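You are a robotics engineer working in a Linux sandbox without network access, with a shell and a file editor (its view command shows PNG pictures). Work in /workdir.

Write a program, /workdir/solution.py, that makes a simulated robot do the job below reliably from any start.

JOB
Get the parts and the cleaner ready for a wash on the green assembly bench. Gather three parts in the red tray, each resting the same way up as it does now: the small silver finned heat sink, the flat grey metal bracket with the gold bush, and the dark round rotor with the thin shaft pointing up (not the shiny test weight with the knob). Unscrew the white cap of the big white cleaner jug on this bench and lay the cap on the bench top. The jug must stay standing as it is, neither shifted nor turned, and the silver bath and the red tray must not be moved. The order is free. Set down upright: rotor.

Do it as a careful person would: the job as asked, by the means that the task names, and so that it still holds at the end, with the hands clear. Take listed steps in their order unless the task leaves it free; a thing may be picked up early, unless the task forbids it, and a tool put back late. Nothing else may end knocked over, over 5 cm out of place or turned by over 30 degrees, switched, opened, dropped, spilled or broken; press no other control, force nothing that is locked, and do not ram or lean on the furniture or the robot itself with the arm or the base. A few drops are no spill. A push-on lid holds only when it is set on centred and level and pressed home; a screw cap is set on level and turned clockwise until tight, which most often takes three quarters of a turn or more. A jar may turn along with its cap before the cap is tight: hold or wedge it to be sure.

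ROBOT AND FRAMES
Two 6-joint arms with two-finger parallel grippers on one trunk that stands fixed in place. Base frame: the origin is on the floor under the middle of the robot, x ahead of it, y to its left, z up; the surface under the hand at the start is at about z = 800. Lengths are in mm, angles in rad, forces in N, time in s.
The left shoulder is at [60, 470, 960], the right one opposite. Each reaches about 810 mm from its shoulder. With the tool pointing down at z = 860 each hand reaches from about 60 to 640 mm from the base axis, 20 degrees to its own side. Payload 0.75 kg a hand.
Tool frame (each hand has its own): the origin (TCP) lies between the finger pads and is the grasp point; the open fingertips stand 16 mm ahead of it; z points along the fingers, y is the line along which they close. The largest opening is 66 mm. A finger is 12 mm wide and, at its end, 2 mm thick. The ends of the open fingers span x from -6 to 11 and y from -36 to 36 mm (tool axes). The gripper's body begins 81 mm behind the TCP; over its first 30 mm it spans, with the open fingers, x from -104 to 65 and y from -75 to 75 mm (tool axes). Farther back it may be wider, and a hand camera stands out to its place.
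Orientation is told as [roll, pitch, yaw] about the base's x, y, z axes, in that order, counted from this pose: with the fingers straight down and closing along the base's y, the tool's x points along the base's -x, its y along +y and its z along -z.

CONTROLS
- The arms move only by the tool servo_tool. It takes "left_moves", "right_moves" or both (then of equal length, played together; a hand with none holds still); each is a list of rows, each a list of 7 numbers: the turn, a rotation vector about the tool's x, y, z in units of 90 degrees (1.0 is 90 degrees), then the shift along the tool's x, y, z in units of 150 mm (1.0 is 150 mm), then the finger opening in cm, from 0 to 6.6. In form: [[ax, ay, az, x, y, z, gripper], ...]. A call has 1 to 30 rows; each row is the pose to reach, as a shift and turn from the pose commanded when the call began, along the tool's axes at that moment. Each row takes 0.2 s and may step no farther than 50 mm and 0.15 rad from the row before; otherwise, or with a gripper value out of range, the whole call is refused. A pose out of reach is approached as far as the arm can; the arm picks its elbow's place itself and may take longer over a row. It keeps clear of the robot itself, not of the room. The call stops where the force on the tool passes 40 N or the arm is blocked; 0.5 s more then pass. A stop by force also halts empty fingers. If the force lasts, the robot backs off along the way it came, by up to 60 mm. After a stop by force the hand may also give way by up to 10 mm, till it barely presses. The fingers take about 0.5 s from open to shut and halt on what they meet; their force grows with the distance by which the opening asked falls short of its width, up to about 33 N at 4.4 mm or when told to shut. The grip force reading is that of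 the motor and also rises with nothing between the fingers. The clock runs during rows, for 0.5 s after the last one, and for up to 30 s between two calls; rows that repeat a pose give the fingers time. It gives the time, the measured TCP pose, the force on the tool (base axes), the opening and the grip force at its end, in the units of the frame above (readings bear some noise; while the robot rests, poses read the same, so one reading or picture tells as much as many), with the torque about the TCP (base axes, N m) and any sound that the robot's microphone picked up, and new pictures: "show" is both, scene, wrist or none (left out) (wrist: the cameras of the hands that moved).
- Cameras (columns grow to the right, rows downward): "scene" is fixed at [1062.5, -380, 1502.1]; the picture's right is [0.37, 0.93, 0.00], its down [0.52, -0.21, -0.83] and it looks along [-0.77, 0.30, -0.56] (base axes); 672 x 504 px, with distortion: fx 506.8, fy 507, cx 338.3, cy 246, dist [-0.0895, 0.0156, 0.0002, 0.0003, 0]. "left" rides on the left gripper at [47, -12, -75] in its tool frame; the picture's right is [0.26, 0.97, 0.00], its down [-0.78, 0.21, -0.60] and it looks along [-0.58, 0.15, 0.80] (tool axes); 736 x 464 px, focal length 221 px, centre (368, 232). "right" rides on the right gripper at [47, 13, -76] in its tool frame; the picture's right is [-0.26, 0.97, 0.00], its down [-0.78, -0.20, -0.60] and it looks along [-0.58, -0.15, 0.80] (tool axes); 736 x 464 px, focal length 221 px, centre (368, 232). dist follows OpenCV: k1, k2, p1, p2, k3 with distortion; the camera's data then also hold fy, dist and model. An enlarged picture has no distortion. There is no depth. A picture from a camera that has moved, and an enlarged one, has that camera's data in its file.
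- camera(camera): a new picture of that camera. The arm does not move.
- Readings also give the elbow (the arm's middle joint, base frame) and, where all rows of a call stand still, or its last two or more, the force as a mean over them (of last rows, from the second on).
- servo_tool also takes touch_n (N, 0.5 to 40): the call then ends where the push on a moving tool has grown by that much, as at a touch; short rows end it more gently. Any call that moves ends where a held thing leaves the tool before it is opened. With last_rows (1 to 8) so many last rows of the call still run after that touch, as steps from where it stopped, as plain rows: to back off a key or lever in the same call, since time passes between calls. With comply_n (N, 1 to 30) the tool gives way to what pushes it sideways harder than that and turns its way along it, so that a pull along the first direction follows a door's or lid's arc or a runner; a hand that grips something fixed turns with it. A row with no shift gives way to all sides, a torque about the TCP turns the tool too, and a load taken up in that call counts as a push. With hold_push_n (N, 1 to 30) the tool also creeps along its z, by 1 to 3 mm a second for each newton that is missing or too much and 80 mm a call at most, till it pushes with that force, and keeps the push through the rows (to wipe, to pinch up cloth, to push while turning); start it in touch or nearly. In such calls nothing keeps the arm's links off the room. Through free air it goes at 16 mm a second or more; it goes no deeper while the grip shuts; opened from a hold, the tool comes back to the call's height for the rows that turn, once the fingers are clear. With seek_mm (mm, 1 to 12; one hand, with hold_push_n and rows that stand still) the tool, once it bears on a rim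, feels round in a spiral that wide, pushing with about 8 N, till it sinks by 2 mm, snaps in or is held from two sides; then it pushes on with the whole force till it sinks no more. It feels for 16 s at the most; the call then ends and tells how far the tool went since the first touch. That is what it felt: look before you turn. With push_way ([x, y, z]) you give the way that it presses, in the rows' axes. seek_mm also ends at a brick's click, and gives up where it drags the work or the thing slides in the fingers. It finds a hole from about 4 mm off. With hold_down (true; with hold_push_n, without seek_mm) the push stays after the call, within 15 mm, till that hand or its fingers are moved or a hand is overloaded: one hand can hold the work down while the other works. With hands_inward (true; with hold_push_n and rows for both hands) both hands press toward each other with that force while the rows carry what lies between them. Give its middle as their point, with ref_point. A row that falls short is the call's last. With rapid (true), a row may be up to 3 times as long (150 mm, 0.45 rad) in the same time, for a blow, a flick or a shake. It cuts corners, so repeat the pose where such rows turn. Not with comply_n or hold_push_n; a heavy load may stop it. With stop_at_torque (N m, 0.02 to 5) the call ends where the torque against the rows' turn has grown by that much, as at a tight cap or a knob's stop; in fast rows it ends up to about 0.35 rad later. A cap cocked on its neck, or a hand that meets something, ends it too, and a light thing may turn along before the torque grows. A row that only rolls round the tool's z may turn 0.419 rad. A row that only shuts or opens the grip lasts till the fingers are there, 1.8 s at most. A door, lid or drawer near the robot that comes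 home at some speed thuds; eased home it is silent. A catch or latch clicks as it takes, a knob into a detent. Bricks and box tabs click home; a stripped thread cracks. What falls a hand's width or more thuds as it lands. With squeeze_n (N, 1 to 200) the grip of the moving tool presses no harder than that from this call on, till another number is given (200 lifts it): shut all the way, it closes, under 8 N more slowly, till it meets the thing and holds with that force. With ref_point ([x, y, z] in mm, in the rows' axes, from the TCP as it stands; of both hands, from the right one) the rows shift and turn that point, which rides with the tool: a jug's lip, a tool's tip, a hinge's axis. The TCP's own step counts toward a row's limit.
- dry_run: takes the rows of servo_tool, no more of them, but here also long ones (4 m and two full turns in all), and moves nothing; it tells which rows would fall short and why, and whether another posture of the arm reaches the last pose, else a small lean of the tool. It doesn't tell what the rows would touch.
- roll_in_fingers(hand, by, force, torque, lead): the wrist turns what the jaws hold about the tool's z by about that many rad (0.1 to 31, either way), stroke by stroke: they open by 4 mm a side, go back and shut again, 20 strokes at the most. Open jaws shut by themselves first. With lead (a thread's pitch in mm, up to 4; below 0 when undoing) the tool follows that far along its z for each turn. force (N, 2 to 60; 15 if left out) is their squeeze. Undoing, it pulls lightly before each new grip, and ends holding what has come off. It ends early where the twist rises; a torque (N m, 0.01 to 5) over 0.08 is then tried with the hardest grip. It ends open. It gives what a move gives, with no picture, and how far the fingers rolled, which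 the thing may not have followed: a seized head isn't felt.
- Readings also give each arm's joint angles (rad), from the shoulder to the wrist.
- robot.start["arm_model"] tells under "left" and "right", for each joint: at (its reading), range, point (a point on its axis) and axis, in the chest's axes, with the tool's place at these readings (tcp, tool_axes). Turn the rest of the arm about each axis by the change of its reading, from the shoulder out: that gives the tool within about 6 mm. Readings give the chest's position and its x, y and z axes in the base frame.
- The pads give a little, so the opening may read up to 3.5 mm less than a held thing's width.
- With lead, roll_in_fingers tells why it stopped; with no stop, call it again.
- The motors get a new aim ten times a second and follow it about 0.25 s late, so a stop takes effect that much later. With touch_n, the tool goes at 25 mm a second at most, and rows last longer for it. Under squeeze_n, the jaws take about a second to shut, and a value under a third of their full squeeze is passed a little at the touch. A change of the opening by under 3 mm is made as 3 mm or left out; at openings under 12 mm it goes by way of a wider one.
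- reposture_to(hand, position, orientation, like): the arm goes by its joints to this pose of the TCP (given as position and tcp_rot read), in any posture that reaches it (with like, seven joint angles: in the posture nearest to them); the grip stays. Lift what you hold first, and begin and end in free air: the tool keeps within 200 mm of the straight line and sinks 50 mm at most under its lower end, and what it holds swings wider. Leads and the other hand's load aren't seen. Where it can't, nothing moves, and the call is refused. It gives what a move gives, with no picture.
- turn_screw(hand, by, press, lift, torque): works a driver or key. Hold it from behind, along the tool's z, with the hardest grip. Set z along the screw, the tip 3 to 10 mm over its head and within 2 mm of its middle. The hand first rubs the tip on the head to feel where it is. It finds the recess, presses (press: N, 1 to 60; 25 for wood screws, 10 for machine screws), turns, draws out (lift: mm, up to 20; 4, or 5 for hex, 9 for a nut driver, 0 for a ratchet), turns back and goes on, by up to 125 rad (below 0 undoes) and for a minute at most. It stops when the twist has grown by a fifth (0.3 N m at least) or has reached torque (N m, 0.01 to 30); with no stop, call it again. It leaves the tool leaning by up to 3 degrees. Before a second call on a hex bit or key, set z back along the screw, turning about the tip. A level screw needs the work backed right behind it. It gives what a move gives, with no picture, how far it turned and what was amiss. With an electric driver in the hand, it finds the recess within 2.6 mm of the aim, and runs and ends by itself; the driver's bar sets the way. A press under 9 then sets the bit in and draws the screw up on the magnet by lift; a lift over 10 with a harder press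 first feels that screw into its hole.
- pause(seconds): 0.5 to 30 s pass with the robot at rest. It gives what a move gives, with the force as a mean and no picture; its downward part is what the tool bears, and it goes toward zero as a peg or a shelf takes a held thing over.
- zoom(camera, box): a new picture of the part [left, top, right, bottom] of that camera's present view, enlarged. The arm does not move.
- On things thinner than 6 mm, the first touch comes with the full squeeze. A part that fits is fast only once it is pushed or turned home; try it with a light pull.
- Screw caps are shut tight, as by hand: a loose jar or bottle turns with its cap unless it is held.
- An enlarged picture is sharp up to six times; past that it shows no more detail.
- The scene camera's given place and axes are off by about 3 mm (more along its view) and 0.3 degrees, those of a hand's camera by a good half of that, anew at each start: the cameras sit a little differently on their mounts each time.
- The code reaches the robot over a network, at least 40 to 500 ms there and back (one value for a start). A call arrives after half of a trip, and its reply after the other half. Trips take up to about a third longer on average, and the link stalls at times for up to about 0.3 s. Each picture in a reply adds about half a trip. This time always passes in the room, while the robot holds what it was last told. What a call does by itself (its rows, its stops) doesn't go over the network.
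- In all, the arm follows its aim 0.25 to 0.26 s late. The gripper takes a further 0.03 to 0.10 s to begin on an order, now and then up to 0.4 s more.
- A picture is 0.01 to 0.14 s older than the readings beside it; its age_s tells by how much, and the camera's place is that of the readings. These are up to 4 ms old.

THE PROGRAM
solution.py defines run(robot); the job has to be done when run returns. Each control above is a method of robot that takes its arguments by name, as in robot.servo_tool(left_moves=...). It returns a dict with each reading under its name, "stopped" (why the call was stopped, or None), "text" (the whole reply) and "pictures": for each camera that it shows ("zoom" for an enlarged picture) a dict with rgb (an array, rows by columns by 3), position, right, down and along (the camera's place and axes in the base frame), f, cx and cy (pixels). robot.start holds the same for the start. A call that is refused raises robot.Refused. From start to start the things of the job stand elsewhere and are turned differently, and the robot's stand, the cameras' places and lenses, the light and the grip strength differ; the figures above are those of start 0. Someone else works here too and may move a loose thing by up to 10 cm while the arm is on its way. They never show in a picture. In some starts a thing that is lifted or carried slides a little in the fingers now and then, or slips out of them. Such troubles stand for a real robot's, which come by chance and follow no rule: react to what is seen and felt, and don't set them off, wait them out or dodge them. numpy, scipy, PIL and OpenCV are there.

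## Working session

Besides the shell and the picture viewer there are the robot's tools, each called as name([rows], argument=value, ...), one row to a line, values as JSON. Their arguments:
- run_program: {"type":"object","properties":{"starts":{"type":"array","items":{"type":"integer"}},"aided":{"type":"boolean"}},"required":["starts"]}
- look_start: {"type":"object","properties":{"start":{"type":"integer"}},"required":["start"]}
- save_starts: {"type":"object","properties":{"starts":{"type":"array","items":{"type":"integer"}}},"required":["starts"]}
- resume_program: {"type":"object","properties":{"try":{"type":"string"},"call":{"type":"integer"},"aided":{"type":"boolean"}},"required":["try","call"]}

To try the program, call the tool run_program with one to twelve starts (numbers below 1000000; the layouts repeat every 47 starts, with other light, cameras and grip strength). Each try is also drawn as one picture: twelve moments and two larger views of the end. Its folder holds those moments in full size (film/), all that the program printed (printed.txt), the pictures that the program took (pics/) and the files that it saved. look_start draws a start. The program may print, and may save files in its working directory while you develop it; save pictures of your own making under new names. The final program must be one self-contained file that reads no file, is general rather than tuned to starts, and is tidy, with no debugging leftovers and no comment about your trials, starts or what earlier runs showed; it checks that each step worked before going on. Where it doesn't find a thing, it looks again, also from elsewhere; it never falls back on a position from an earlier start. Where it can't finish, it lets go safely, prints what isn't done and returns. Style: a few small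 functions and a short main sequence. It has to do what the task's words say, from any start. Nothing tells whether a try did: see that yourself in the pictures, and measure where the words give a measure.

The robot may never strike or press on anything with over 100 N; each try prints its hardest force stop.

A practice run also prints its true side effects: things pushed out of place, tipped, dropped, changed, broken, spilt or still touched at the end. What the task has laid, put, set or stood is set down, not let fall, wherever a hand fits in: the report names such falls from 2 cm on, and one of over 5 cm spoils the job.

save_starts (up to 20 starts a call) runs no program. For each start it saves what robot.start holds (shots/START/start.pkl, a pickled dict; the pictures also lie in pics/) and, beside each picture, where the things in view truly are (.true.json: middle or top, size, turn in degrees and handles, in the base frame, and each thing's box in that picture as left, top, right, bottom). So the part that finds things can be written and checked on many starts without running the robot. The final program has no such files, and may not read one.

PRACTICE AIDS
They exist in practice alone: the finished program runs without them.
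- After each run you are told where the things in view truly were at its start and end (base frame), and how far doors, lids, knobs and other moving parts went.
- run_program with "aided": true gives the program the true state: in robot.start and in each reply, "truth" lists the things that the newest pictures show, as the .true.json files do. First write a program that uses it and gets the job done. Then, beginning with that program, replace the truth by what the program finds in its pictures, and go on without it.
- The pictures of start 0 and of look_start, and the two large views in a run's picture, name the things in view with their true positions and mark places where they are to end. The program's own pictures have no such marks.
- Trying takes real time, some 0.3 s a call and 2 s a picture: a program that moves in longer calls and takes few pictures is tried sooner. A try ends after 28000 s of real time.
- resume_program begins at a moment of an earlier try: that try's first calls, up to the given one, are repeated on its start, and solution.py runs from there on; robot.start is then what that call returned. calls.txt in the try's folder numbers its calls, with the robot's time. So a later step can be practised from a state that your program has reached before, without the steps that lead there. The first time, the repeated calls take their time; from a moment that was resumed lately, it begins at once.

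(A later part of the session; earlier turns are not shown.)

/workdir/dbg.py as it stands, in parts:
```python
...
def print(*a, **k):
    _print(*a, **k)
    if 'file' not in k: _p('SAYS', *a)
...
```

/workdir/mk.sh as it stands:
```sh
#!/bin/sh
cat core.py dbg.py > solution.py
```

run_program(starts=[44,45,46,278,1000,2001,3003,4004,5005,6006,7007,8008])

```text
start 44: the program ran to its end; ended at 262 s after 168 calls; force stops 0; side effects: none; picture: runs/043_start44/film.png
truly, at the start (base frame, mm): heat sink middle [570.0, -285.0, 811.0], turned 32.0 degrees; tray middle [568.0, 0.0, 811.0], turned 101.0 degrees; bracket middle [709.0, -338.0, 811.0], turned 37.0 degrees; magnet rotor middle [699.0, -238.0, 825.0], turned 2.0 degrees; cleaner jug middle [599.0, 312.0, 997.0], turned 0.0 degrees; assembly bench top top [854.0, 400.0, 800.0], turned -90.0 degrees; cleaner jug cap middle [554.0, 312.0, 1108.0], turned 0.0 degrees; ultrasonic bath middle [595.0, 316.0, 890.0], turned 0.0 degrees
truly, at the end (base frame, mm): heat sink middle [546.0, -65.0, 815.0], turned 31.0 degrees; tray middle [568.0, 0.0, 811.0], turned 101.0 degrees; bracket middle [548.0, 39.0, 815.0], turned 32.0 degrees; magnet rotor middle [605.0, -40.0, 829.0], turned 32.0 degrees; cleaner jug middle [598.0, 312.0, 997.0], turned 0.0 degrees; assembly bench top top [854.0, 400.0, 800.0], turned -90.0 degrees; ultrasonic bath middle [595.0, 316.0, 890.0], turned 0.0 degrees; cleaner jug cap middle [556.0, 545.0, 811.0], turned -165.0 degrees
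truly, parts that move: ultrasonic bath timer knob turns from 0 (shut) to 270 (open) degrees: 0 at the start, 0 to 0 on the way, 0 at the end; ultrasonic bath power button slides from 0 (shut) to 2 (open) mm: -0 at the start, -0 to -0 on the way, -0 at the end; control unit screw slides from 0 (shut) to 6 (open) mm: 0 at the start, 0 to 6 on the way, 6 at the end; control unit lid turns from 0 (shut) to 110 (open) degrees: -0 at the start, -0 to -0 on the way, -0 at the end; control unit lid turns from 0 (shut) to 110 (open) degrees: -0 at the start, -0 to -0 on the way, -0 at the end; control unit lid turns from 0 (shut) to 110 (open) degrees: -0 at the start, -0 to -0 on the way, -0 at the end; bracket bush slides from 0 (shut) to 8 (open) mm: 0 at the start, 0 to 0 on the way, 0 at the end; connector pin row slides from 0 (shut) to 6 (open) mm: 0 at the start, 0 to 0 on the way, 0 at the end

start 45: the program ran to its end; ended at 275 s after 175 calls; force stops 0; side effects: none; picture: runs/043_start45/film.png
truly, at the start (base frame, mm): heat sink middle [386.0, -437.0, 811.0], turned -157.0 degrees; tray middle [370.0, -137.0, 811.0], turned -78.0 degrees; bracket middle [605.0, -381.0, 811.0], turned 163.0 degrees; magnet rotor middle [671.0, -301.0, 825.0], turned 116.0 degrees; cleaner jug middle [399.0, 200.0, 997.0], turned 0.0 degrees; assembly bench top top [654.0, 400.0, 800.0], turned -90.0 degrees; cleaner jug cap middle [354.0, 200.0, 1108.0], turned 0.0 degrees; ultrasonic bath middle [395.0, 204.0, 890.0], turned 0.0 degrees
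truly, at the end (base frame, mm): heat sink middle [337.0, -106.0, 815.0], turned -75.0 degrees; tray middle [370.0, -137.0, 811.0], turned -78.0 degrees; bracket middle [383.0, -185.0, 815.0], turned -136.0 degrees; magnet rotor middle [408.0, -93.0, 829.0], turned 117.0 degrees; cleaner jug middle [399.0, 201.0, 997.0], turned 0.0 degrees; assembly bench top top [654.0, 400.0, 800.0], turned -90.0 degrees; ultrasonic bath middle [395.0, 204.0, 890.0], turned 0.0 degrees; bracket bush middle [383.0, -185.0, 827.0], slid to 0.0 (shut 0.0, open 8.0)
truly, parts that move: ultrasonic bath timer knob turns from 0 (shut) to 270 (open) degrees: 0 at the start, 0 to 0 on the way, 0 at the end; ultrasonic bath power button slides from 0 (shut) to 2 (open) mm: -0 at the start, -0 to -0 on the way, -0 at the end; control unit screw slides from 0 (shut) to 6 (open) mm: 0 at the start, 0 to 6 on the way, 6 at the end; control unit lid turns from 0 (shut) to 110 (open) degrees: -0 at the start, -0 to -0 on the way, -0 at the end; bracket bush slides from 0 (shut) to 8 (open) mm: 0 at the start, 0 to 0 on the way, 0 at the end; connector pin row slides from 0 (shut) to 6 (open) mm: 0 at the start, 0 to 0 on the way, 0 at the end; ioniser power switch turns from 0 (shut) to 90 (open) degrees: 0 at the start, 0 to 0 on the way, 0 at the end; ioniser rotor turns from 0 (shut) to 360 (open) degrees: -0 at the start, -0 to -0 on the way, -0 at the end

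start 46: the program ran to its end; ended at 264 s after 194 calls; force stops 0; side effects: none; picture: runs/043_start46/film.png
truly, at the start (base frame, mm): heat sink middle [335.0, -450.0, 811.0], turned 16.0 degrees; tray middle [376.0, -102.0, 811.0], turned -103.0 degrees; bracket middle [476.0, -346.0, 811.0], turned 65.0 degrees; magnet rotor middle [678.0, -426.0, 825.0], turned 29.0 degrees; cleaner jug middle [399.0, 130.0, 997.0], turned 0.0 degrees; assembly bench top top [654.0, 300.0, 800.0], turned -90.0 degrees; cleaner jug cap middle [354.0, 130.0, 1108.0], turned 0.0 degrees; bracket bush middle [476.0, -346.0, 823.0], slid to 0.0 (shut 0.0, open 8.0); ultrasonic bath middle [395.0, 134.0, 890.0], turned 0.0 degrees
truly, at the end (base frame, mm): heat sink middle [369.0, -73.0, 815.0], turned -1.0 degrees; tray middle [376.0, -102.0, 811.0], turned -103.0 degrees; bracket middle [369.0, -155.0, 815.0], turned -2.0 degrees; magnet rotor middle [435.0, -81.0, 829.0], turned 29.0 degrees; cleaner jug middle [398.0, 130.0, 997.0], turned 0.0 degrees; assembly bench top top [654.0, 300.0, 800.0], turned -90.0 degrees; ultrasonic bath middle [395.0, 134.0, 890.0], turned 0.0 degrees
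truly, parts that move: bracket bush slides from 0 (shut) to 8 (open) mm: 0 at the start, 0 to 0 on the way, 0 at the end; ultrasonic bath timer knob turns from 0 (shut) to 270 (open) degrees: 0 at the start, 0 to 0 on the way, 0 at the end; ultrasonic bath power button slides from 0 (shut) to 2 (open) mm: -0 at the start, -0 to -0 on the way, -0 at the end; control unit screw slides from 0 (shut) to 6 (open) mm: 0 at the start, 0 to 6 on the way, 0 at the end; control unit lid turns from 0 (shut) to 110 (open) degrees: -0 at the start, -0 to -0 on the way, -0 at the end; control unit lid turns from 0 (shut) to 110 (open) degrees: -0 at the start, -0 to -0 on the way, -0 at the end; control unit lid turns from 0 (shut) to 110 (open) degrees: -0 at the start, -0 to -0 on the way, -0 at the end; connector pin row slides from 0 (shut) to 6 (open) mm: 0 at the start, 0 to 0 on the way, 0 at the end
The step "gather" did not work out: stopped in row 5 (right hand): the held thing left the tool; the commanded pose is now the measured one

start 278: the program ran to its end; ended at 278 s after 167 calls; force stops 0; side effects: none; picture: runs/043_start278/film.png
truly, at the start (base frame, mm): heat sink middle [516.0, -308.0, 811.0], turned 155.0 degrees; tray middle [559.0, 33.0, 811.0], turned -6.0 degrees; bracket middle [692.0, -237.0, 811.0], turned 42.0 degrees; magnet rotor middle [755.0, -320.0, 825.0], turned -78.0 degrees; cleaner jug middle [549.0, 282.0, 997.0], turned 0.0 degrees; assembly bench top top [804.0, 450.0, 800.0], turned -90.0 degrees; cleaner jug cap middle [504.0, 282.0, 1108.0], turned 0.0 degrees; ultrasonic bath middle [545.0, 286.0, 890.0], turned 0.0 degrees
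truly, at the end (base frame, mm): heat sink middle [498.0, 5.0, 815.0], turned -120.0 degrees; tray middle [559.0, 33.0, 811.0], turned -6.0 degrees; bracket middle [590.0, 9.0, 815.0], turned 60.0 degrees; magnet rotor middle [534.0, 65.0, 829.0], turned -22.0 degrees; cleaner jug middle [549.0, 283.0, 997.0], turned 0.0 degrees; assembly bench top top [804.0, 450.0, 800.0], turned -90.0 degrees; cleaner jug cap middle [513.0, 514.0, 811.0], turned -164.0 degrees; ultrasonic bath middle [545.0, 286.0, 890.0], turned 0.0 degrees
truly, parts that move: ultrasonic bath timer knob turns from 0 (shut) to 270 (open) degrees: 0 at the start, 0 to 0 on the way, 0 at the end; ultrasonic bath power button slides from 0 (shut) to 2 (open) mm: -0 at the start, -0 to -0 on the way, -0 at the end; control unit screw slides from 0 (shut) to 6 (open) mm: 0 at the start, 0 to 6 on the way, 6 at the end; control unit lid turns from 0 (shut) to 110 (open) degrees: -0 at the start, -0 to -0 on the way, -0 at the end; bracket bush slides from 0 (shut) to 8 (open) mm: 0 at the start, 0 to 0 on the way, 0 at the end; connector pin row slides from 0 (shut) to 6 (open) mm: 0 at the start, 0 to 0 on the way, 0 at the end; ioniser power switch turns from 0 (shut) to 90 (open) degrees: 0 at the start, 0 to 0 on the way, 0 at the end; ioniser rotor turns from 0 (shut) to 360 (open) degrees: -0 at the start, -0 to -0 on the way, -0 at the end

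start 1000: the program ran to its end; ended at 221 s after 162 calls; force stops 0; side effects: none; picture: runs/043_start1000/film.png
truly, at the start (base frame, mm): heat sink middle [402.0, -307.0, 811.0], turned 81.0 degrees; tray middle [417.0, -41.0, 811.0], turned -178.0 degrees; bracket middle [493.0, -434.0, 811.0], turned 98.0 degrees; magnet rotor middle [645.0, -439.0, 825.0], turned -169.0 degrees; cleaner jug middle [399.0, 195.0, 997.0], turned 0.0 degrees; assembly bench top top [654.0, 400.0, 800.0], turned -90.0 degrees; cleaner jug cap middle [354.0, 195.0, 1108.0], turned 0.0 degrees; bracket bush middle [493.0, -434.0, 823.0], slid to 0.0 (shut 0.0, open 8.0); ultrasonic bath middle [395.0, 199.0, 890.0], turned 0.0 degrees
truly, at the end (base frame, mm): heat sink middle [449.0, -71.0, 815.0], turned 91.0 degrees; tray middle [417.0, -41.0, 811.0], turned -177.0 degrees; bracket middle [368.0, -45.0, 815.0], turned 180.0 degrees; magnet rotor middle [465.0, -7.0, 829.0], turned -169.0 degrees; cleaner jug middle [398.0, 195.0, 997.0], turned 0.0 degrees; assembly bench top top [654.0, 400.0, 800.0], turned -90.0 degrees; cleaner jug cap middle [364.0, 431.0, 811.0], turned -161.0 degrees; ultrasonic bath middle [395.0, 199.0, 890.0], turned 0.0 degrees
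truly, parts that move: bracket bush slides from 0 (shut) to 8 (open) mm: 0 at the start, 0 to 0 on the way, 0 at the end; ultrasonic bath timer knob turns from 0 (shut) to 270 (open) degrees: 0 at the start, 0 to 0 on the way, 0 at the end; ultrasonic bath power button slides from 0 (shut) to 2 (open) mm: -0 at the start, -0 to -0 on the way, -0 at the end; control unit screw slides from 0 (shut) to 6 (open) mm: 0 at the start, 0 to 6 on the way, 0 at the end; control unit lid turns from 0 (shut) to 110 (open) degrees: -0 at the start, -0 to -0 on the way, -0 at the end; connector pin row slides from 0 (shut) to 6 (open) mm: 0 at the start, 0 to 0 on the way, 0 at the end; ioniser power switch turns from 0 (shut) to 90 (open) degrees: 0 at the start, 0 to 0 on the way, 0 at the end; ioniser rotor turns from 0 (shut) to 360 (open) degrees: -0 at the start, -0 to -0 on the way, -0 at the end

start 2001: the program ran to its end; ended at 292 s after 188 calls; force stops 0; side effects: none; picture: runs/043_start2001/film.png
truly, at the start (base frame, mm): heat sink middle [417.0, -362.0, 811.0], turned 27.0 degrees; tray middle [489.0, 11.0, 811.0], turned 180.0 degrees; bracket middle [540.0, -386.0, 811.0], turned 63.0 degrees; magnet rotor middle [692.0, -389.0, 825.0], turned 134.0 degrees; cleaner jug middle [449.0, 230.0, 997.0], turned 0.0 degrees; assembly bench top top [704.0, 350.0, 800.0], turned -90.0 degrees; cleaner jug cap middle [404.0, 230.0, 1108.0], turned 0.0 degrees; ultrasonic bath middle [445.0, 233.0, 890.0], turned 0.0 degrees; bracket bush middle [540.0, -386.0, 823.0], slid to 0.0 (shut 0.0, open 8.0)
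truly, at the end (base frame, mm): heat sink middle [439.0, -17.0, 815.0], turned 74.0 degrees; tray middle [489.0, 11.0, 811.0], turned 180.0 degrees; bracket middle [543.0, -1.0, 815.0], turned 45.0 degrees; magnet rotor middle [451.0, 45.0, 829.0], turned -151.0 degrees; cleaner jug middle [449.0, 230.0, 997.0], turned 0.0 degrees; assembly bench top top [704.0, 350.0, 800.0], turned -90.0 degrees; ultrasonic bath middle [445.0, 233.0, 890.0], turned 0.0 degrees
truly, parts that move: bracket bush slides from 0 (shut) to 8 (open) mm: 0 at the start, 0 to 0 on the way, 0 at the end; ultrasonic bath timer knob turns from 0 (shut) to 270 (open) degrees: 0 at the start, 0 to 0 on the way, 0 at the end; ultrasonic bath power button slides from 0 (shut) to 2 (open) mm: -0 at the start, -0 to -0 on the way, -0 at the end; control unit screw slides from 0 (shut) to 6 (open) mm: 0 at the start, 0 to 6 on the way, 0 at the end; control unit lid turns from 0 (shut) to 110 (open) degrees: -0 at the start, -0 to -0 on the way, -0 at the end; connector pin row slides from 0 (shut) to 6 (open) mm: 0 at the start, 0 to 0 on the way, 0 at the end; ioniser power switch turns from 0 (shut) to 90 (open) degrees: 0 at the start, 0 to 0 on the way, 0 at the end; ioniser rotor turns from 0 (shut) to 360 (open) degrees: -0 at the start, -0 to -0 on the way, -0 at the end

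start 3003: the program ran to its end; ended at 280 s after 174 calls; force stops 0; side effects: none; picture: runs/043_start3003/film.png
truly, at the start (base frame, mm): heat sink middle [404.0, -304.0, 811.0], turned 58.0 degrees; tray middle [482.0, 22.0, 811.0], turned -82.0 degrees; bracket middle [529.0, -281.0, 811.0], turned -37.0 degrees; magnet rotor middle [639.0, -332.0, 825.0], turned -8.0 degrees; cleaner jug middle [499.0, 317.0, 997.0], turned 0.0 degrees; assembly bench top top [754.0, 500.0, 800.0], turned -90.0 degrees; cleaner jug cap middle [454.0, 317.0, 1108.0], turned 0.0 degrees; ultrasonic bath middle [495.0, 321.0, 890.0], turned 0.0 degrees; bracket bush middle [529.0, -281.0, 823.0], slid to 0.0 (shut 0.0, open 8.0)
truly, at the end (base frame, mm): heat sink middle [502.0, 4.0, 815.0], turned 31.0 degrees; tray middle [482.0, 22.0, 811.0], turned -82.0 degrees; bracket middle [464.0, 73.0, 815.0], turned 47.0 degrees; magnet rotor middle [451.0, -35.0, 829.0], turned -11.0 degrees; cleaner jug middle [498.0, 317.0, 997.0], turned 0.0 degrees; assembly bench top top [754.0, 500.0, 800.0], turned -90.0 degrees; ultrasonic bath middle [495.0, 321.0, 890.0], turned 0.0 degrees
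truly, parts that move: bracket bush slides from 0 (shut) to 8 (open) mm: 0 at the start, 0 to 0 on the way, 0 at the end; ultrasonic bath timer knob turns from 0 (shut) to 270 (open) degrees: 0 at the start, 0 to 0 on the way, 0 at the end; ultrasonic bath power button slides from 0 (shut) to 2 (open) mm: -0 at the start, -0 to -0 on the way, -0 at the end; control unit screw slides from 0 (shut) to 6 (open) mm: 0 at the start, 0 to 6 on the way, 6 at the end; control unit lid turns from 0 (shut) to 110 (open) degrees: -0 at the start, -0 to -0 on the way, -0 at the end; connector pin row slides from 0 (shut) to 6 (open) mm: 0 at the start, 0 to 0 on the way, 0 at the end; ioniser rotor turns from 0 (shut) to 360 (open) degrees: -0 at the start, -0 to -0 on the way, -0 at the end; control unit lid turns from 0 (shut) to 110 (open) degrees: -0 at the start, -0 to -0 on the way, -0 at the end

start 4004: the program ran to its end; ended at 342 s after 201 calls; force stops 6, the hardest at 40 N; side effects: none; picture: runs/043_start4004/film.png
truly, at the start (base frame, mm): heat sink middle [578.0, -320.0, 811.0], turned 88.0 degrees; tray middle [507.0, 18.0, 811.0], turned -140.0 degrees; bracket middle [667.0, -349.0, 811.0], turned 53.0 degrees; magnet rotor middle [737.0, -191.0, 825.0], turned 38.0 degrees; cleaner jug middle [499.0, 288.0, 997.0], turned 0.0 degrees; assembly bench top top [754.0, 500.0, 800.0], turned -90.0 degrees; cleaner jug cap middle [454.0, 288.0, 1108.0], turned 0.0 degrees; ultrasonic bath middle [495.0, 292.0, 890.0], turned 0.0 degrees
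truly, at the end (base frame, mm): heat sink middle [488.0, -51.0, 815.0], turned 104.0 degrees; tray middle [507.0, 18.0, 811.0], turned -140.0 degrees; bracket middle [480.0, 8.0, 815.0], turned 13.0 degrees; magnet rotor middle [567.0, 29.0, 829.0], turned 68.0 degrees; cleaner jug middle [499.0, 287.0, 997.0], turned 1.0 degrees; assembly bench top top [754.0, 500.0, 800.0], turned -90.0 degrees; cleaner jug cap middle [457.0, 528.0, 811.0], turned -163.0 degrees; ultrasonic bath middle [495.0, 292.0, 890.0], turned 0.0 degrees
truly, parts that move: ultrasonic bath timer knob turns from 0 (shut) to 270 (open) degrees: 0 at the start, 0 to 0 on the way, 0 at the end; ultrasonic bath power button slides from 0 (shut) to 2 (open) mm: -0 at the start, -0 to -0 on the way, -0 at the end; control unit screw slides from 0 (shut) to 6 (open) mm: 0 at the start, 0 to 6 on the way, 6 at the end; control unit lid turns from 0 (shut) to 110 (open) degrees: -0 at the start, -0 to -0 on the way, -0 at the end; bracket bush slides from 0 (shut) to 8 (open) mm: 0 at the start, 0 to 0 on the way, 0 at the end; connector pin row slides from 0 (shut) to 6 (open) mm: 0 at the start, 0 to 0 on the way, 0 at the end; ioniser power switch turns from 0 (shut) to 90 (open) degrees: 0 at the start, 0 to 0 on the way, 0 at the end; ioniser rotor turns from 0 (shut) to 360 (open) degrees: -0 at the start, -0 to -0 on the way, -0 at the end

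start 5005: the program ran to its end; ended at 261 s after 192 calls; force stops 0; side effects: none; picture: runs/043_start5005/film.png
truly, at the start (base frame, mm): heat sink middle [321.0, -406.0, 811.0], turned -170.0 degrees; tray middle [406.0, -163.0, 811.0], turned 84.0 degrees; bracket middle [463.0, -417.0, 811.0], turned -48.0 degrees; magnet rotor middle [539.0, -285.0, 825.0], turned 23.0 degrees; cleaner jug middle [399.0, 241.0, 997.0], turned 0.0 degrees; assembly bench top top [654.0, 350.0, 800.0], turned -90.0 degrees; cleaner jug cap middle [354.0, 241.0, 1108.0], turned 0.0 degrees; ultrasonic bath middle [395.0, 245.0, 890.0], turned 0.0 degrees; bracket bush middle [463.0, -417.0, 823.0], slid to 0.0 (shut 0.0, open 8.0)
truly, at the end (base frame, mm): heat sink middle [433.0, -207.0, 815.0], turned -179.0 degrees; tray middle [406.0, -163.0, 811.0], turned 84.0 degrees; bracket middle [414.0, -124.0, 815.0], turned 31.0 degrees; magnet rotor middle [362.0, -209.0, 829.0], turned 3.0 degrees; cleaner jug middle [399.0, 242.0, 997.0], turned 0.0 degrees; assembly bench top top [654.0, 350.0, 800.0], turned -90.0 degrees; cleaner jug cap middle [367.0, 480.0, 811.0], turned -154.0 degrees; ultrasonic bath middle [395.0, 245.0, 890.0], turned 0.0 degrees
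truly, parts that move: bracket bush slides from 0 (shut) to 8 (open) mm: 0 at the start, 0 to 0 on the way, 0 at the end; ultrasonic bath timer knob turns from 0 (shut) to 270 (open) degrees: 0 at the start, 0 to 0 on the way, 0 at the end; ultrasonic bath power button slides from 0 (shut) to 2 (open) mm: -0 at the start, -0 to -0 on the way, -0 at the end; control unit screw slides from 0 (shut) to 6 (open) mm: 0 at the start, 0 to 6 on the way, 6 at the end; control unit lid turns from 0 (shut) to 110 (open) degrees: -0 at the start, -0 to -0 on the way, -0 at the end; connector pin row slides from 0 (shut) to 6 (open) mm: 0 at the start, 0 to 0 on the way, 0 at the end; ioniser power switch turns from 0 (shut) to 90 (open) degrees: 0 at the start, 0 to 0 on the way, 0 at the end; control unit lid turns from 0 (shut) to 110 (open) degrees: -0 at the start, -0 to -0 on the way, -0 at the end
The step "gather" did not work out: stopped in row 5 (right hand): the held thing left the tool; the commanded pose is now the measured one

start 6006: the program ran to its end; ended at 255 s after 167 calls; force stops 0; side effects: none; picture: runs/043_start6006/film.png
truly, at the start (base frame, mm): heat sink middle [326.0, -448.0, 811.0], turned 164.0 degrees; tray middle [388.0, -33.0, 811.0], turned -38.0 degrees; bracket middle [424.0, -413.0, 811.0], turned -82.0 degrees; magnet rotor middle [547.0, -403.0, 825.0], turned -110.0 degrees; cleaner jug middle [399.0, 201.0, 997.0], turned 0.0 degrees; assembly bench top top [654.0, 400.0, 800.0], turned -90.0 degrees; cleaner jug cap middle [354.0, 201.0, 1108.0], turned 0.0 degrees; bracket bush middle [424.0, -413.0, 823.0], slid to 0.0 (shut 0.0, open 8.0); ultrasonic bath middle [395.0, 205.0, 890.0], turned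 0.0 degrees
truly, at the end (base frame, mm): heat sink middle [442.0, -46.0, 815.0], turned -104.0 degrees; tray middle [388.0, -33.0, 811.0], turned -38.0 degrees; bracket middle [360.0, -9.0, 815.0], turned -179.0 degrees; magnet rotor middle [404.0, -95.0, 829.0], turned -61.0 degrees; cleaner jug middle [398.0, 201.0, 997.0], turned 1.0 degrees; assembly bench top top [654.0, 400.0, 800.0], turned -90.0 degrees; cleaner jug cap middle [367.0, 431.0, 811.0], turned -161.0 degrees; ultrasonic bath middle [395.0, 205.0, 890.0], turned 0.0 degrees
truly, parts that move: bracket bush slides from 0 (shut) to 8 (open) mm: 0 at the start, 0 to 0 on the way, 0 at the end; ultrasonic bath timer knob turns from 0 (shut) to 270 (open) degrees: 0 at the start, 0 to 0 on the way, 0 at the end; ultrasonic bath power button slides from 0 (shut) to 2 (open) mm: -0 at the start, -0 to -0 on the way, -0 at the end; control unit screw slides from 0 (shut) to 6 (open) mm: 0 at the start, 0 to 6 on the way, 0 at the end; control unit lid turns from 0 (shut) to 110 (open) degrees: -0 at the start, -0 to -0 on the way, -0 at the end; connector pin row slides from 0 (shut) to 6 (open) mm: 0 at the start, 0 to 0 on the way, 0 at the end; control unit lid turns from 0 (shut) to 110 (open) degrees: -0 at the start, -0 to -0 on the way, -0 at the end; control unit lid turns from 0 (shut) to 110 (open) degrees: -0 at the start, -0 to -0 on the way, -0 at the end

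start 7007: the program ran to its end; ended at 291 s after 170 calls; force stops 0; side effects: none; picture: runs/043_start7007/film.png
truly, at the start (base frame, mm): heat sink middle [550.0, -185.0, 811.0], turned 124.0 degrees; tray middle [475.0, 13.0, 811.0], turned -68.0 degrees; bracket middle [571.0, -334.0, 811.0], turned -89.0 degrees; magnet rotor middle [692.0, -319.0, 825.0], turned -166.0 degrees; cleaner jug middle [499.0, 305.0, 997.0], turned 0.0 degrees; assembly bench top top [754.0, 500.0, 800.0], turned -90.0 degrees; cleaner jug cap middle [454.0, 305.0, 1108.0], turned 0.0 degrees; ultrasonic bath middle [495.0, 309.0, 890.0], turned 0.0 degrees
truly, at the end (base frame, mm): heat sink middle [432.0, 27.0, 815.0], turned -149.0 degrees; tray middle [475.0, 13.0, 811.0], turned -68.0 degrees; bracket middle [487.0, -37.0, 815.0], turned -150.0 degrees; magnet rotor middle [490.0, 65.0, 829.0], turned -135.0 degrees; cleaner jug middle [499.0, 306.0, 997.0], turned 0.0 degrees; assembly bench top top [754.0, 500.0, 800.0], turned -90.0 degrees; ultrasonic bath middle [495.0, 309.0, 890.0], turned 0.0 degrees; cleaner jug cap middle [474.0, 542.0, 811.0], turned -155.0 degrees
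truly, parts that move: ultrasonic bath timer knob turns from 0 (shut) to 270 (open) degrees: 0 at the start, 0 to 0 on the way, 0 at the end; ultrasonic bath power button slides from 0 (shut) to 2 (open) mm: -0 at the start, -0 to -0 on the way, -0 at the end; control unit screw slides from 0 (shut) to 6 (open) mm: 0 at the start, 0 to 6 on the way, 0 at the end; control unit lid turns from 0 (shut) to 110 (open) degrees: -0 at the start, -0 to -0 on the way, -0 at the end; control unit lid turns from 0 (shut) to 110 (open) degrees: -0 at the start, -0 to -0 on the way, -0 at the end; control unit lid turns from 0 (shut) to 110 (open) degrees: -0 at the start, -0 to -0 on the way, -0 at the end; bracket bush slides from 0 (shut) to 8 (open) mm: 0 at the start, 0 to 0 on the way, 0 at the end; connector pin row slides from 0 (shut) to 6 (open) mm: 0 at the start, 0 to 0 on the way, 0 at the end

start 8008: the program ran to its end; ended at 233 s after 168 calls; force stops 0; side effects: none; picture: runs/043_start8008/film.png
truly, at the start (base frame, mm): heat sink middle [529.0, -343.0, 811.0], turned -71.0 degrees; tray middle [497.0, 7.0, 811.0], turned -11.0 degrees; bracket middle [660.0, -326.0, 811.0], turned -102.0 degrees; magnet rotor middle [678.0, -108.0, 825.0], turned -30.0 degrees; cleaner jug middle [499.0, 288.0, 997.0], turned 0.0 degrees; assembly bench top top [754.0, 400.0, 800.0], turned -90.0 degrees; cleaner jug cap middle [454.0, 288.0, 1108.0], turned 0.0 degrees; ultrasonic bath middle [495.0, 292.0, 890.0], turned 0.0 degrees
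truly, at the end (base frame, mm): heat sink middle [494.0, -25.0, 815.0], turned 62.0 degrees; tray middle [497.0, 7.0, 811.0], turned -11.0 degrees; bracket middle [436.0, 23.0, 815.0], turned -121.0 degrees; magnet rotor middle [550.0, 33.0, 829.0], turned -15.0 degrees; cleaner jug middle [499.0, 289.0, 997.0], turned -1.0 degrees; assembly bench top top [754.0, 400.0, 800.0], turned -90.0 degrees; cleaner jug cap middle [457.0, 524.0, 811.0], turned -162.0 degrees; ultrasonic bath middle [495.0, 292.0, 890.0], turned 0.0 degrees
truly, parts that move: ultrasonic bath timer knob turns from 0 (shut) to 270 (open) degrees: 0 at the start, 0 to 0 on the way, 0 at the end; ultrasonic bath power button slides from 0 (shut) to 2 (open) mm: -0 at the start, -0 to -0 on the way, -0 at the end; control unit screw slides from 0 (shut) to 6 (open) mm: 0 at the start, 0 to 6 on the way, 6 at the end; control unit lid turns from 0 (shut) to 110 (open) degrees: -0 at the start, -0 to -0 on the way, -0 at the end; control unit lid turns from 0 (shut) to 110 (open) degrees: -0 at the start, -0 to -0 on the way, -0 at the end; control unit lid turns from 0 (shut) to 110 (open) degrees: -0 at the start, -0 to -0 on the way, -0 at the end; bracket bush slides from 0 (shut) to 8 (open) mm: 0 at the start, 0 to 0 on the way, 0 at the end; connector pin row slides from 0 (shut) to 6 (open) mm: 0 at the start, 0 to 0 on the way, 0 at the end
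```

```bash
cd /workdir; cat > t51.py <<'E'
import numpy as np
D={44:[(568,0,101),(546,-65,31),(548,39,32),(605,-40)],45:[(370,-137,-78),(337,-106,-75),(383,-185,-136),(408,-93)],
46:[(376,-102,-103),(369,-73,-1),(369,-155,-2),(435,-81)],278:[(559,33,-6),(498,5,-120),(590,9,60),(534,65)],
1000:[(417,-41,-177),(449,-71,91),(368,-45,180),(465,-7)],2001:[(489,11,180),(439,-17,74),(543,-1,45),(451,45)],
3003:[(482,22,-82),(502,4,31),(464,73,47),(451,-35)],4004:[(507,18,-140),(488,-51,104),(480,8,13),(567,29)],
5005:[(406,-163,84),(433,-207,-179),(414,-124,31),(362,-209)],6006:[(388,-33,-38),(442,-46,-104),(360,-9,-179),(404,-95)],
7007:[(475,13,-68),(432,27,-149),(487,-37,-150),(490,65)],8008:[(497,7,-11),(494,-25,62),(436,23,-121),(550,33)]}
R=lambda d:np.array([[np.cos(np.radians(d)),-np.sin(np.radians(d))],[np.sin(np.radians(d)),np.cos(np.radians(d))]])
for s,(t,h,b,r) in D.items():
    o=[]
    for p,(l,w) in ((h,(25,20)),(b,(45,25))):
        c=np.array([[i*l,j*w] for i in(-1,1) for j in(-1,1)])@R(p[2]).T+p[:2]
        o.append((np.array([116,76])-np.abs((c-t[:2])@R(t[2]))).min())
    o.append((np.array([116,76])-np.abs((np.array(r)-t[:2])@R(t[2]))).min()-18.5)
    print(s,'gap to inner wall',np.round(o))
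E
python t51.py; for s in 45 46 2001 3003; do echo $s; ls runs/043_start$s/pics | grep png | head -12 | tr '\n' ' '; echo; grep -n zoom runs/043_start$s/calls.txt | head -8 | tr '\n' ';'; echo; done; grep -l "Not done" runs/043_*/printed.txt
```

```text
44 gap to inner wall [12. 13. 29.]
45 gap to inner wall [29. 21. 11.]
46 gap to inner wall [34. 22.  5.]
278 gap to inner wall [11.  4. 28.]
1000 gap to inner wall [19. 21. 26.]
2001 gap to inner wall [18. 13. 24.]
3003 gap to inner wall [28. 15. 19.]
4004 gap to inner wall [ 4. 24. 27.]
5005 gap to inner wall [17. 21. 19.]
6006 gap to inner wall [22. 27. 18.]
7007 gap to inner wall [14. 20. 24.]
8008 gap to inner wall [14. 14. 22.]
45
000_left.png 000_right.png 000_scene.png 001_zoom.png 002_zoom.png 003_zoom.png 007_zoom.png 008_zoom.png 012_zoom.png 061_zoom.png 066_zoom.png 067_zoom.png 
1:1 0.2 s zoom;2:2 2.1 s zoom;3:3 2.9 s zoom;6:6 8.1 s zoom;7:7 8.8 s zoom;10:10 13.0 s zoom;48:48 79.2 s zoom;52:52 84.6 s zoom;
46
000_left.png 000_right.png 000_scene.png 001_zoom.png 002_zoom.png 003_zoom.png 007_zoom.png 008_zoom.png 013_zoom.png 062_zoom.png 067_zoom.png 068_zoom.png 
1:1 0.1 s zoom;2:2 1.8 s zoom;3:3 2.2 s zoom;6:6 7.1 s zoom;7:7 7.8 s zoom;11:11 13.1 s zoom;50:50 74.6 s zoom;54:54 79.5 s zoom;
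2001
000_left.png 000_right.png 000_scene.png 001_zoom.png 002_zoom.png 003_zoom.png 007_zoom.png 008_zoom.png 012_zoom.png 062_zoom.png 067_zoom.png 068_zoom.png 
1:1 0.2 s zoom;2:2 2.1 s zoom;3:3 2.9 s zoom;6:6 8.1 s zoom;7:7 8.8 s zoom;10:10 13.0 s zoom;48:48 83.3 s zoom;52:52 89.1 s zoom;
3003
000_left.png 000_right.png 000_scene.png 001_zoom.png 002_zoom.png 003_zoom.png 007_zoom.png 008_zoom.png 012_zoom.png 064_zoom.png 069_zoom.png 070_zoom.png 
1:1 0.2 s zoom;2:2 2.1 s zoom;3:3 2.8 s zoom;6:6 7.9 s zoom;7:7 10.6 s zoom;10:10 14.5 s zoom;50:50 84.8 s zoom;54:54 90.7 s zoom;
```

View /workdir/runs/043_start46/film.png

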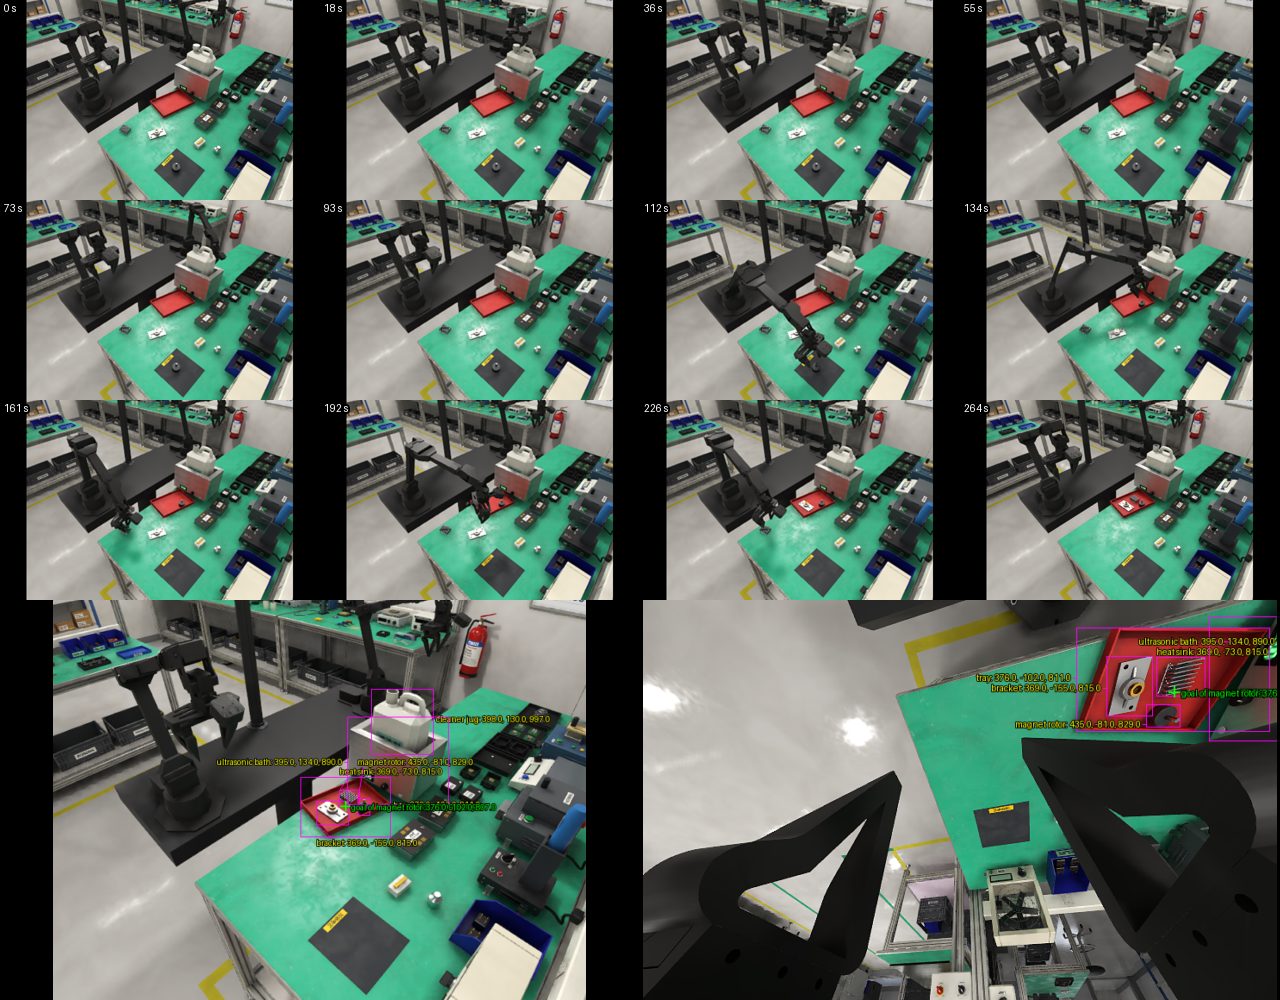

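```bash
cd /workdir; cat > t52.py <<'E'
import glob
from PIL import Image, ImageDraw
S=[44,45,46,278,1000,2001,3003,4004,5005,6006,7007,8008]
out=Image.new('RGB',(1280,240+3*260))
for i,(s,n) in enumerate([(45,'061'),(46,'062'),(2001,'062'),(3003,'064')]):
    im=Image.open(f'runs/043_start{s}/pics/{n}_zoom.png').convert('RGB'); im.thumbnail((315,235)); ImageDraw.Draw(im).text((3,3),f'cap {s}',fill='yellow'); out.paste(im,(320*i,0))
for i,s in enumerate(S):
    f=sorted(glob.glob(f'runs/043_start{s}/pics/*_zoom.png'))[-4]
    im=Image.open(f).convert('RGB'); im.thumbnail((315,255)); ImageDraw.Draw(im).text((3,3),f'{s}',fill='yellow'); out.paste(im,(320*(i%4),240+260*(i//4)))
out.save('v/final043.png')
E
python t52.py
```

```text
(no output)
```

View /workdir/v/final043.png

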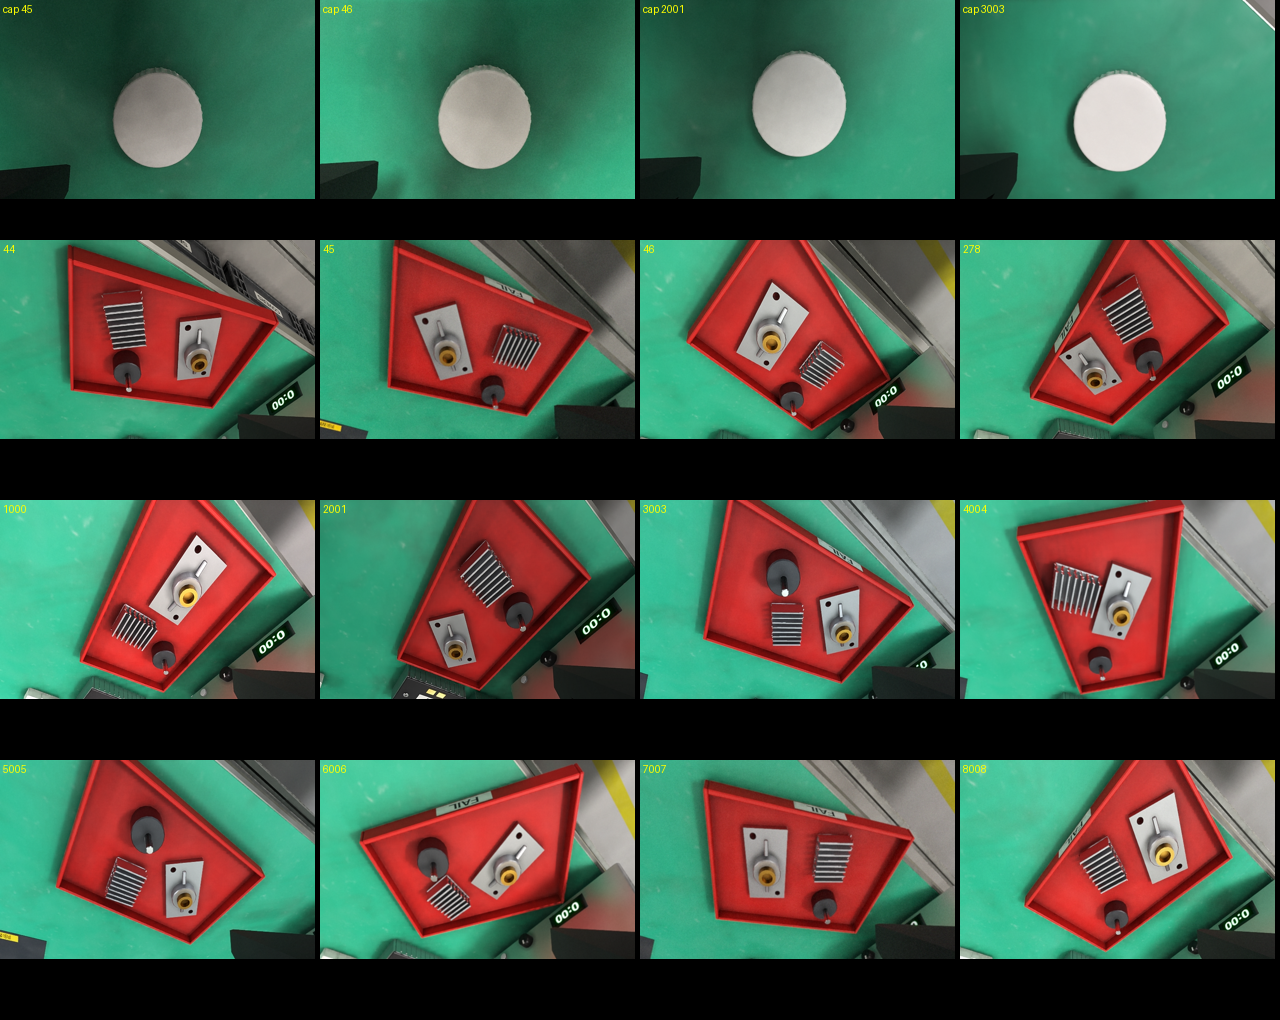

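```bash
cd /workdir; ./mk.sh; ls -l solution.py
```

```text
-rw-r--r-- 1 agent agent 55755 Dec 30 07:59 solution.py
```

run_program(starts=[4004], aided=true)

```text
start 4004: the program ran to its end; ended at 298 s after 178 calls; force stops 3, the hardest at 40 N; side effects: none; picture: runs/044_start4004/film.png
truly, at the start (base frame, mm): heat sink middle [578.0, -320.0, 811.0], turned 88.0 degrees; tray middle [507.0, 18.0, 811.0], turned -140.0 degrees; bracket middle [667.0, -349.0, 811.0], turned 53.0 degrees; magnet rotor middle [737.0, -191.0, 825.0], turned 38.0 degrees; cleaner jug middle [499.0, 288.0, 997.0], turned 0.0 degrees; assembly bench top top [754.0, 500.0, 800.0], turned -90.0 degrees; cleaner jug cap middle [454.0, 288.0, 1108.0], turned 0.0 degrees; ultrasonic bath middle [495.0, 292.0, 890.0], turned 0.0 degrees
truly, at the end (base frame, mm): heat sink middle [487.0, -48.0, 815.0], turned 104.0 degrees; tray middle [507.0, 18.0, 811.0], turned -140.0 degrees; bracket middle [476.0, 7.0, 815.0], turned 13.0 degrees; magnet rotor middle [565.0, 28.0, 829.0], turned 68.0 degrees; cleaner jug middle [499.0, 288.0, 997.0], turned 1.0 degrees; assembly bench top top [754.0, 500.0, 800.0], turned -90.0 degrees; cleaner jug cap middle [460.0, 528.0, 811.0], turned -179.0 degrees; ultrasonic bath middle [495.0, 292.0, 890.0], turned 0.0 degrees
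truly, parts that move: ultrasonic bath timer knob turns from 0 (shut) to 270 (open) degrees: 0 at the start, 0 to 0 on the way, 0 at the end; ultrasonic bath power button slides from 0 (shut) to 2 (open) mm: -0 at the start, -0 to -0 on the way, -0 at the end; control unit screw slides from 0 (shut) to 6 (open) mm: 0 at the start, 0 to 6 on the way, 6 at the end; control unit lid turns from 0 (shut) to 110 (open) degrees: -0 at the start, -0 to -0 on the way, -0 at the end; bracket bush slides from 0 (shut) to 8 (open) mm: 0 at the start, 0 to 0 on the way, 0 at the end; connector pin row slides from 0 (shut) to 6 (open) mm: 0 at the start, 0 to 0 on the way, 0 at the end; ioniser power switch turns from 0 (shut) to 90 (open) degrees: 0 at the start, 0 to 0 on the way, 0 at the end; ioniser rotor turns from 0 (shut) to 360 (open) degrees: -0 at the start, -0 to -0 on the way, -0 at the end
```

```bash
cd /workdir; grep -B2 -A2 TEXT runs/044_start4004/log.txt | tr -s ' ' | cut -c1-230; cp final_v2.py solution.py; cmp solution.py runs/043_start44/solution.py && echo "solution.py = the version of the 12 unaided tries"; wc -l solution.py; tail -16 solution.py
```

```text
[80 137s] move r [ 732.2 -183.3 876.6] err [ -2.4 0.8 -10.2] [-0.3 1.1 0.2] F [19. 7. -9.] g 36.7 q [ 0.4 1.1 0.7 0.1 0.6 -0.3] 
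[81 139s] move r [ 732.2 -183.3 876.6] err [-1.2 2.1 -6.2] [-0. 0.7 0.4] F [26. 11. -8.] g 36.7 q [ 0.4 1. 0.7 0.1 0.6 -0.3] 
[82 140s] TEXT right joints allow a turn about the tool's z of: [3.316, -2.793] / stops so far: 1, the hardest at 40 N / stopped in row 2 (right hand): the force on the tool passed its limit at 40 N (the readings are from after th
[83 142s] move r [ 732.2 -183.3 876.6] err [ 3. 2.6 15.5] [ 1.1 -2.1 -0.1] F [31. 13. -7.] g 36.7 q [ 0.4 1. 0.7 0.2 0.5 -0.3] 
[84 143s] TEXT right joints allow a turn about the tool's z of: [3.316, -2.793] / stops so far: 2, the hardest at 40 N / stopped in row 2 (right hand): the force on the tool passed its limit at 40 N (the readings are from after th
[85 145s] TEXT right joints allow a turn about the tool's z of: [3.316, -2.618] / stops so far: 3, the hardest at 40 N / stopped in row 5 (right hand): the force on the tool passed its limit at 40 N (the readings are from after th
[86 151s] move r [558.8 36.1 876.8] err [ 2.5 -0.1 7.1] [ 0.7 -1.3 -0.5] F [-22. -20. 0.] g 36.7 q [ 0.7 0.9 0.9 0.4 0.5 -0.6] 
[87 151s] TRAY [0.78] False
solution.py = the version of the 12 unaided tries
1041 solution.py

def run(robot):
    job = Job(robot)
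    for _ in range(5):
        if 'cap' not in job.done:
            job.attempt(job.uncap)
    for _ in range(10):
        if job.attempt(job.survey):
            if not job.missing:
                break
            while job.missing and job.attempt(job.gather):
                pass
    job.attempt(job.right.park)
    for name in (*PARTS, 'cap'):
        if name not in job.done:
            print(f'Not done: the {name} is not known to be in its place.')
```

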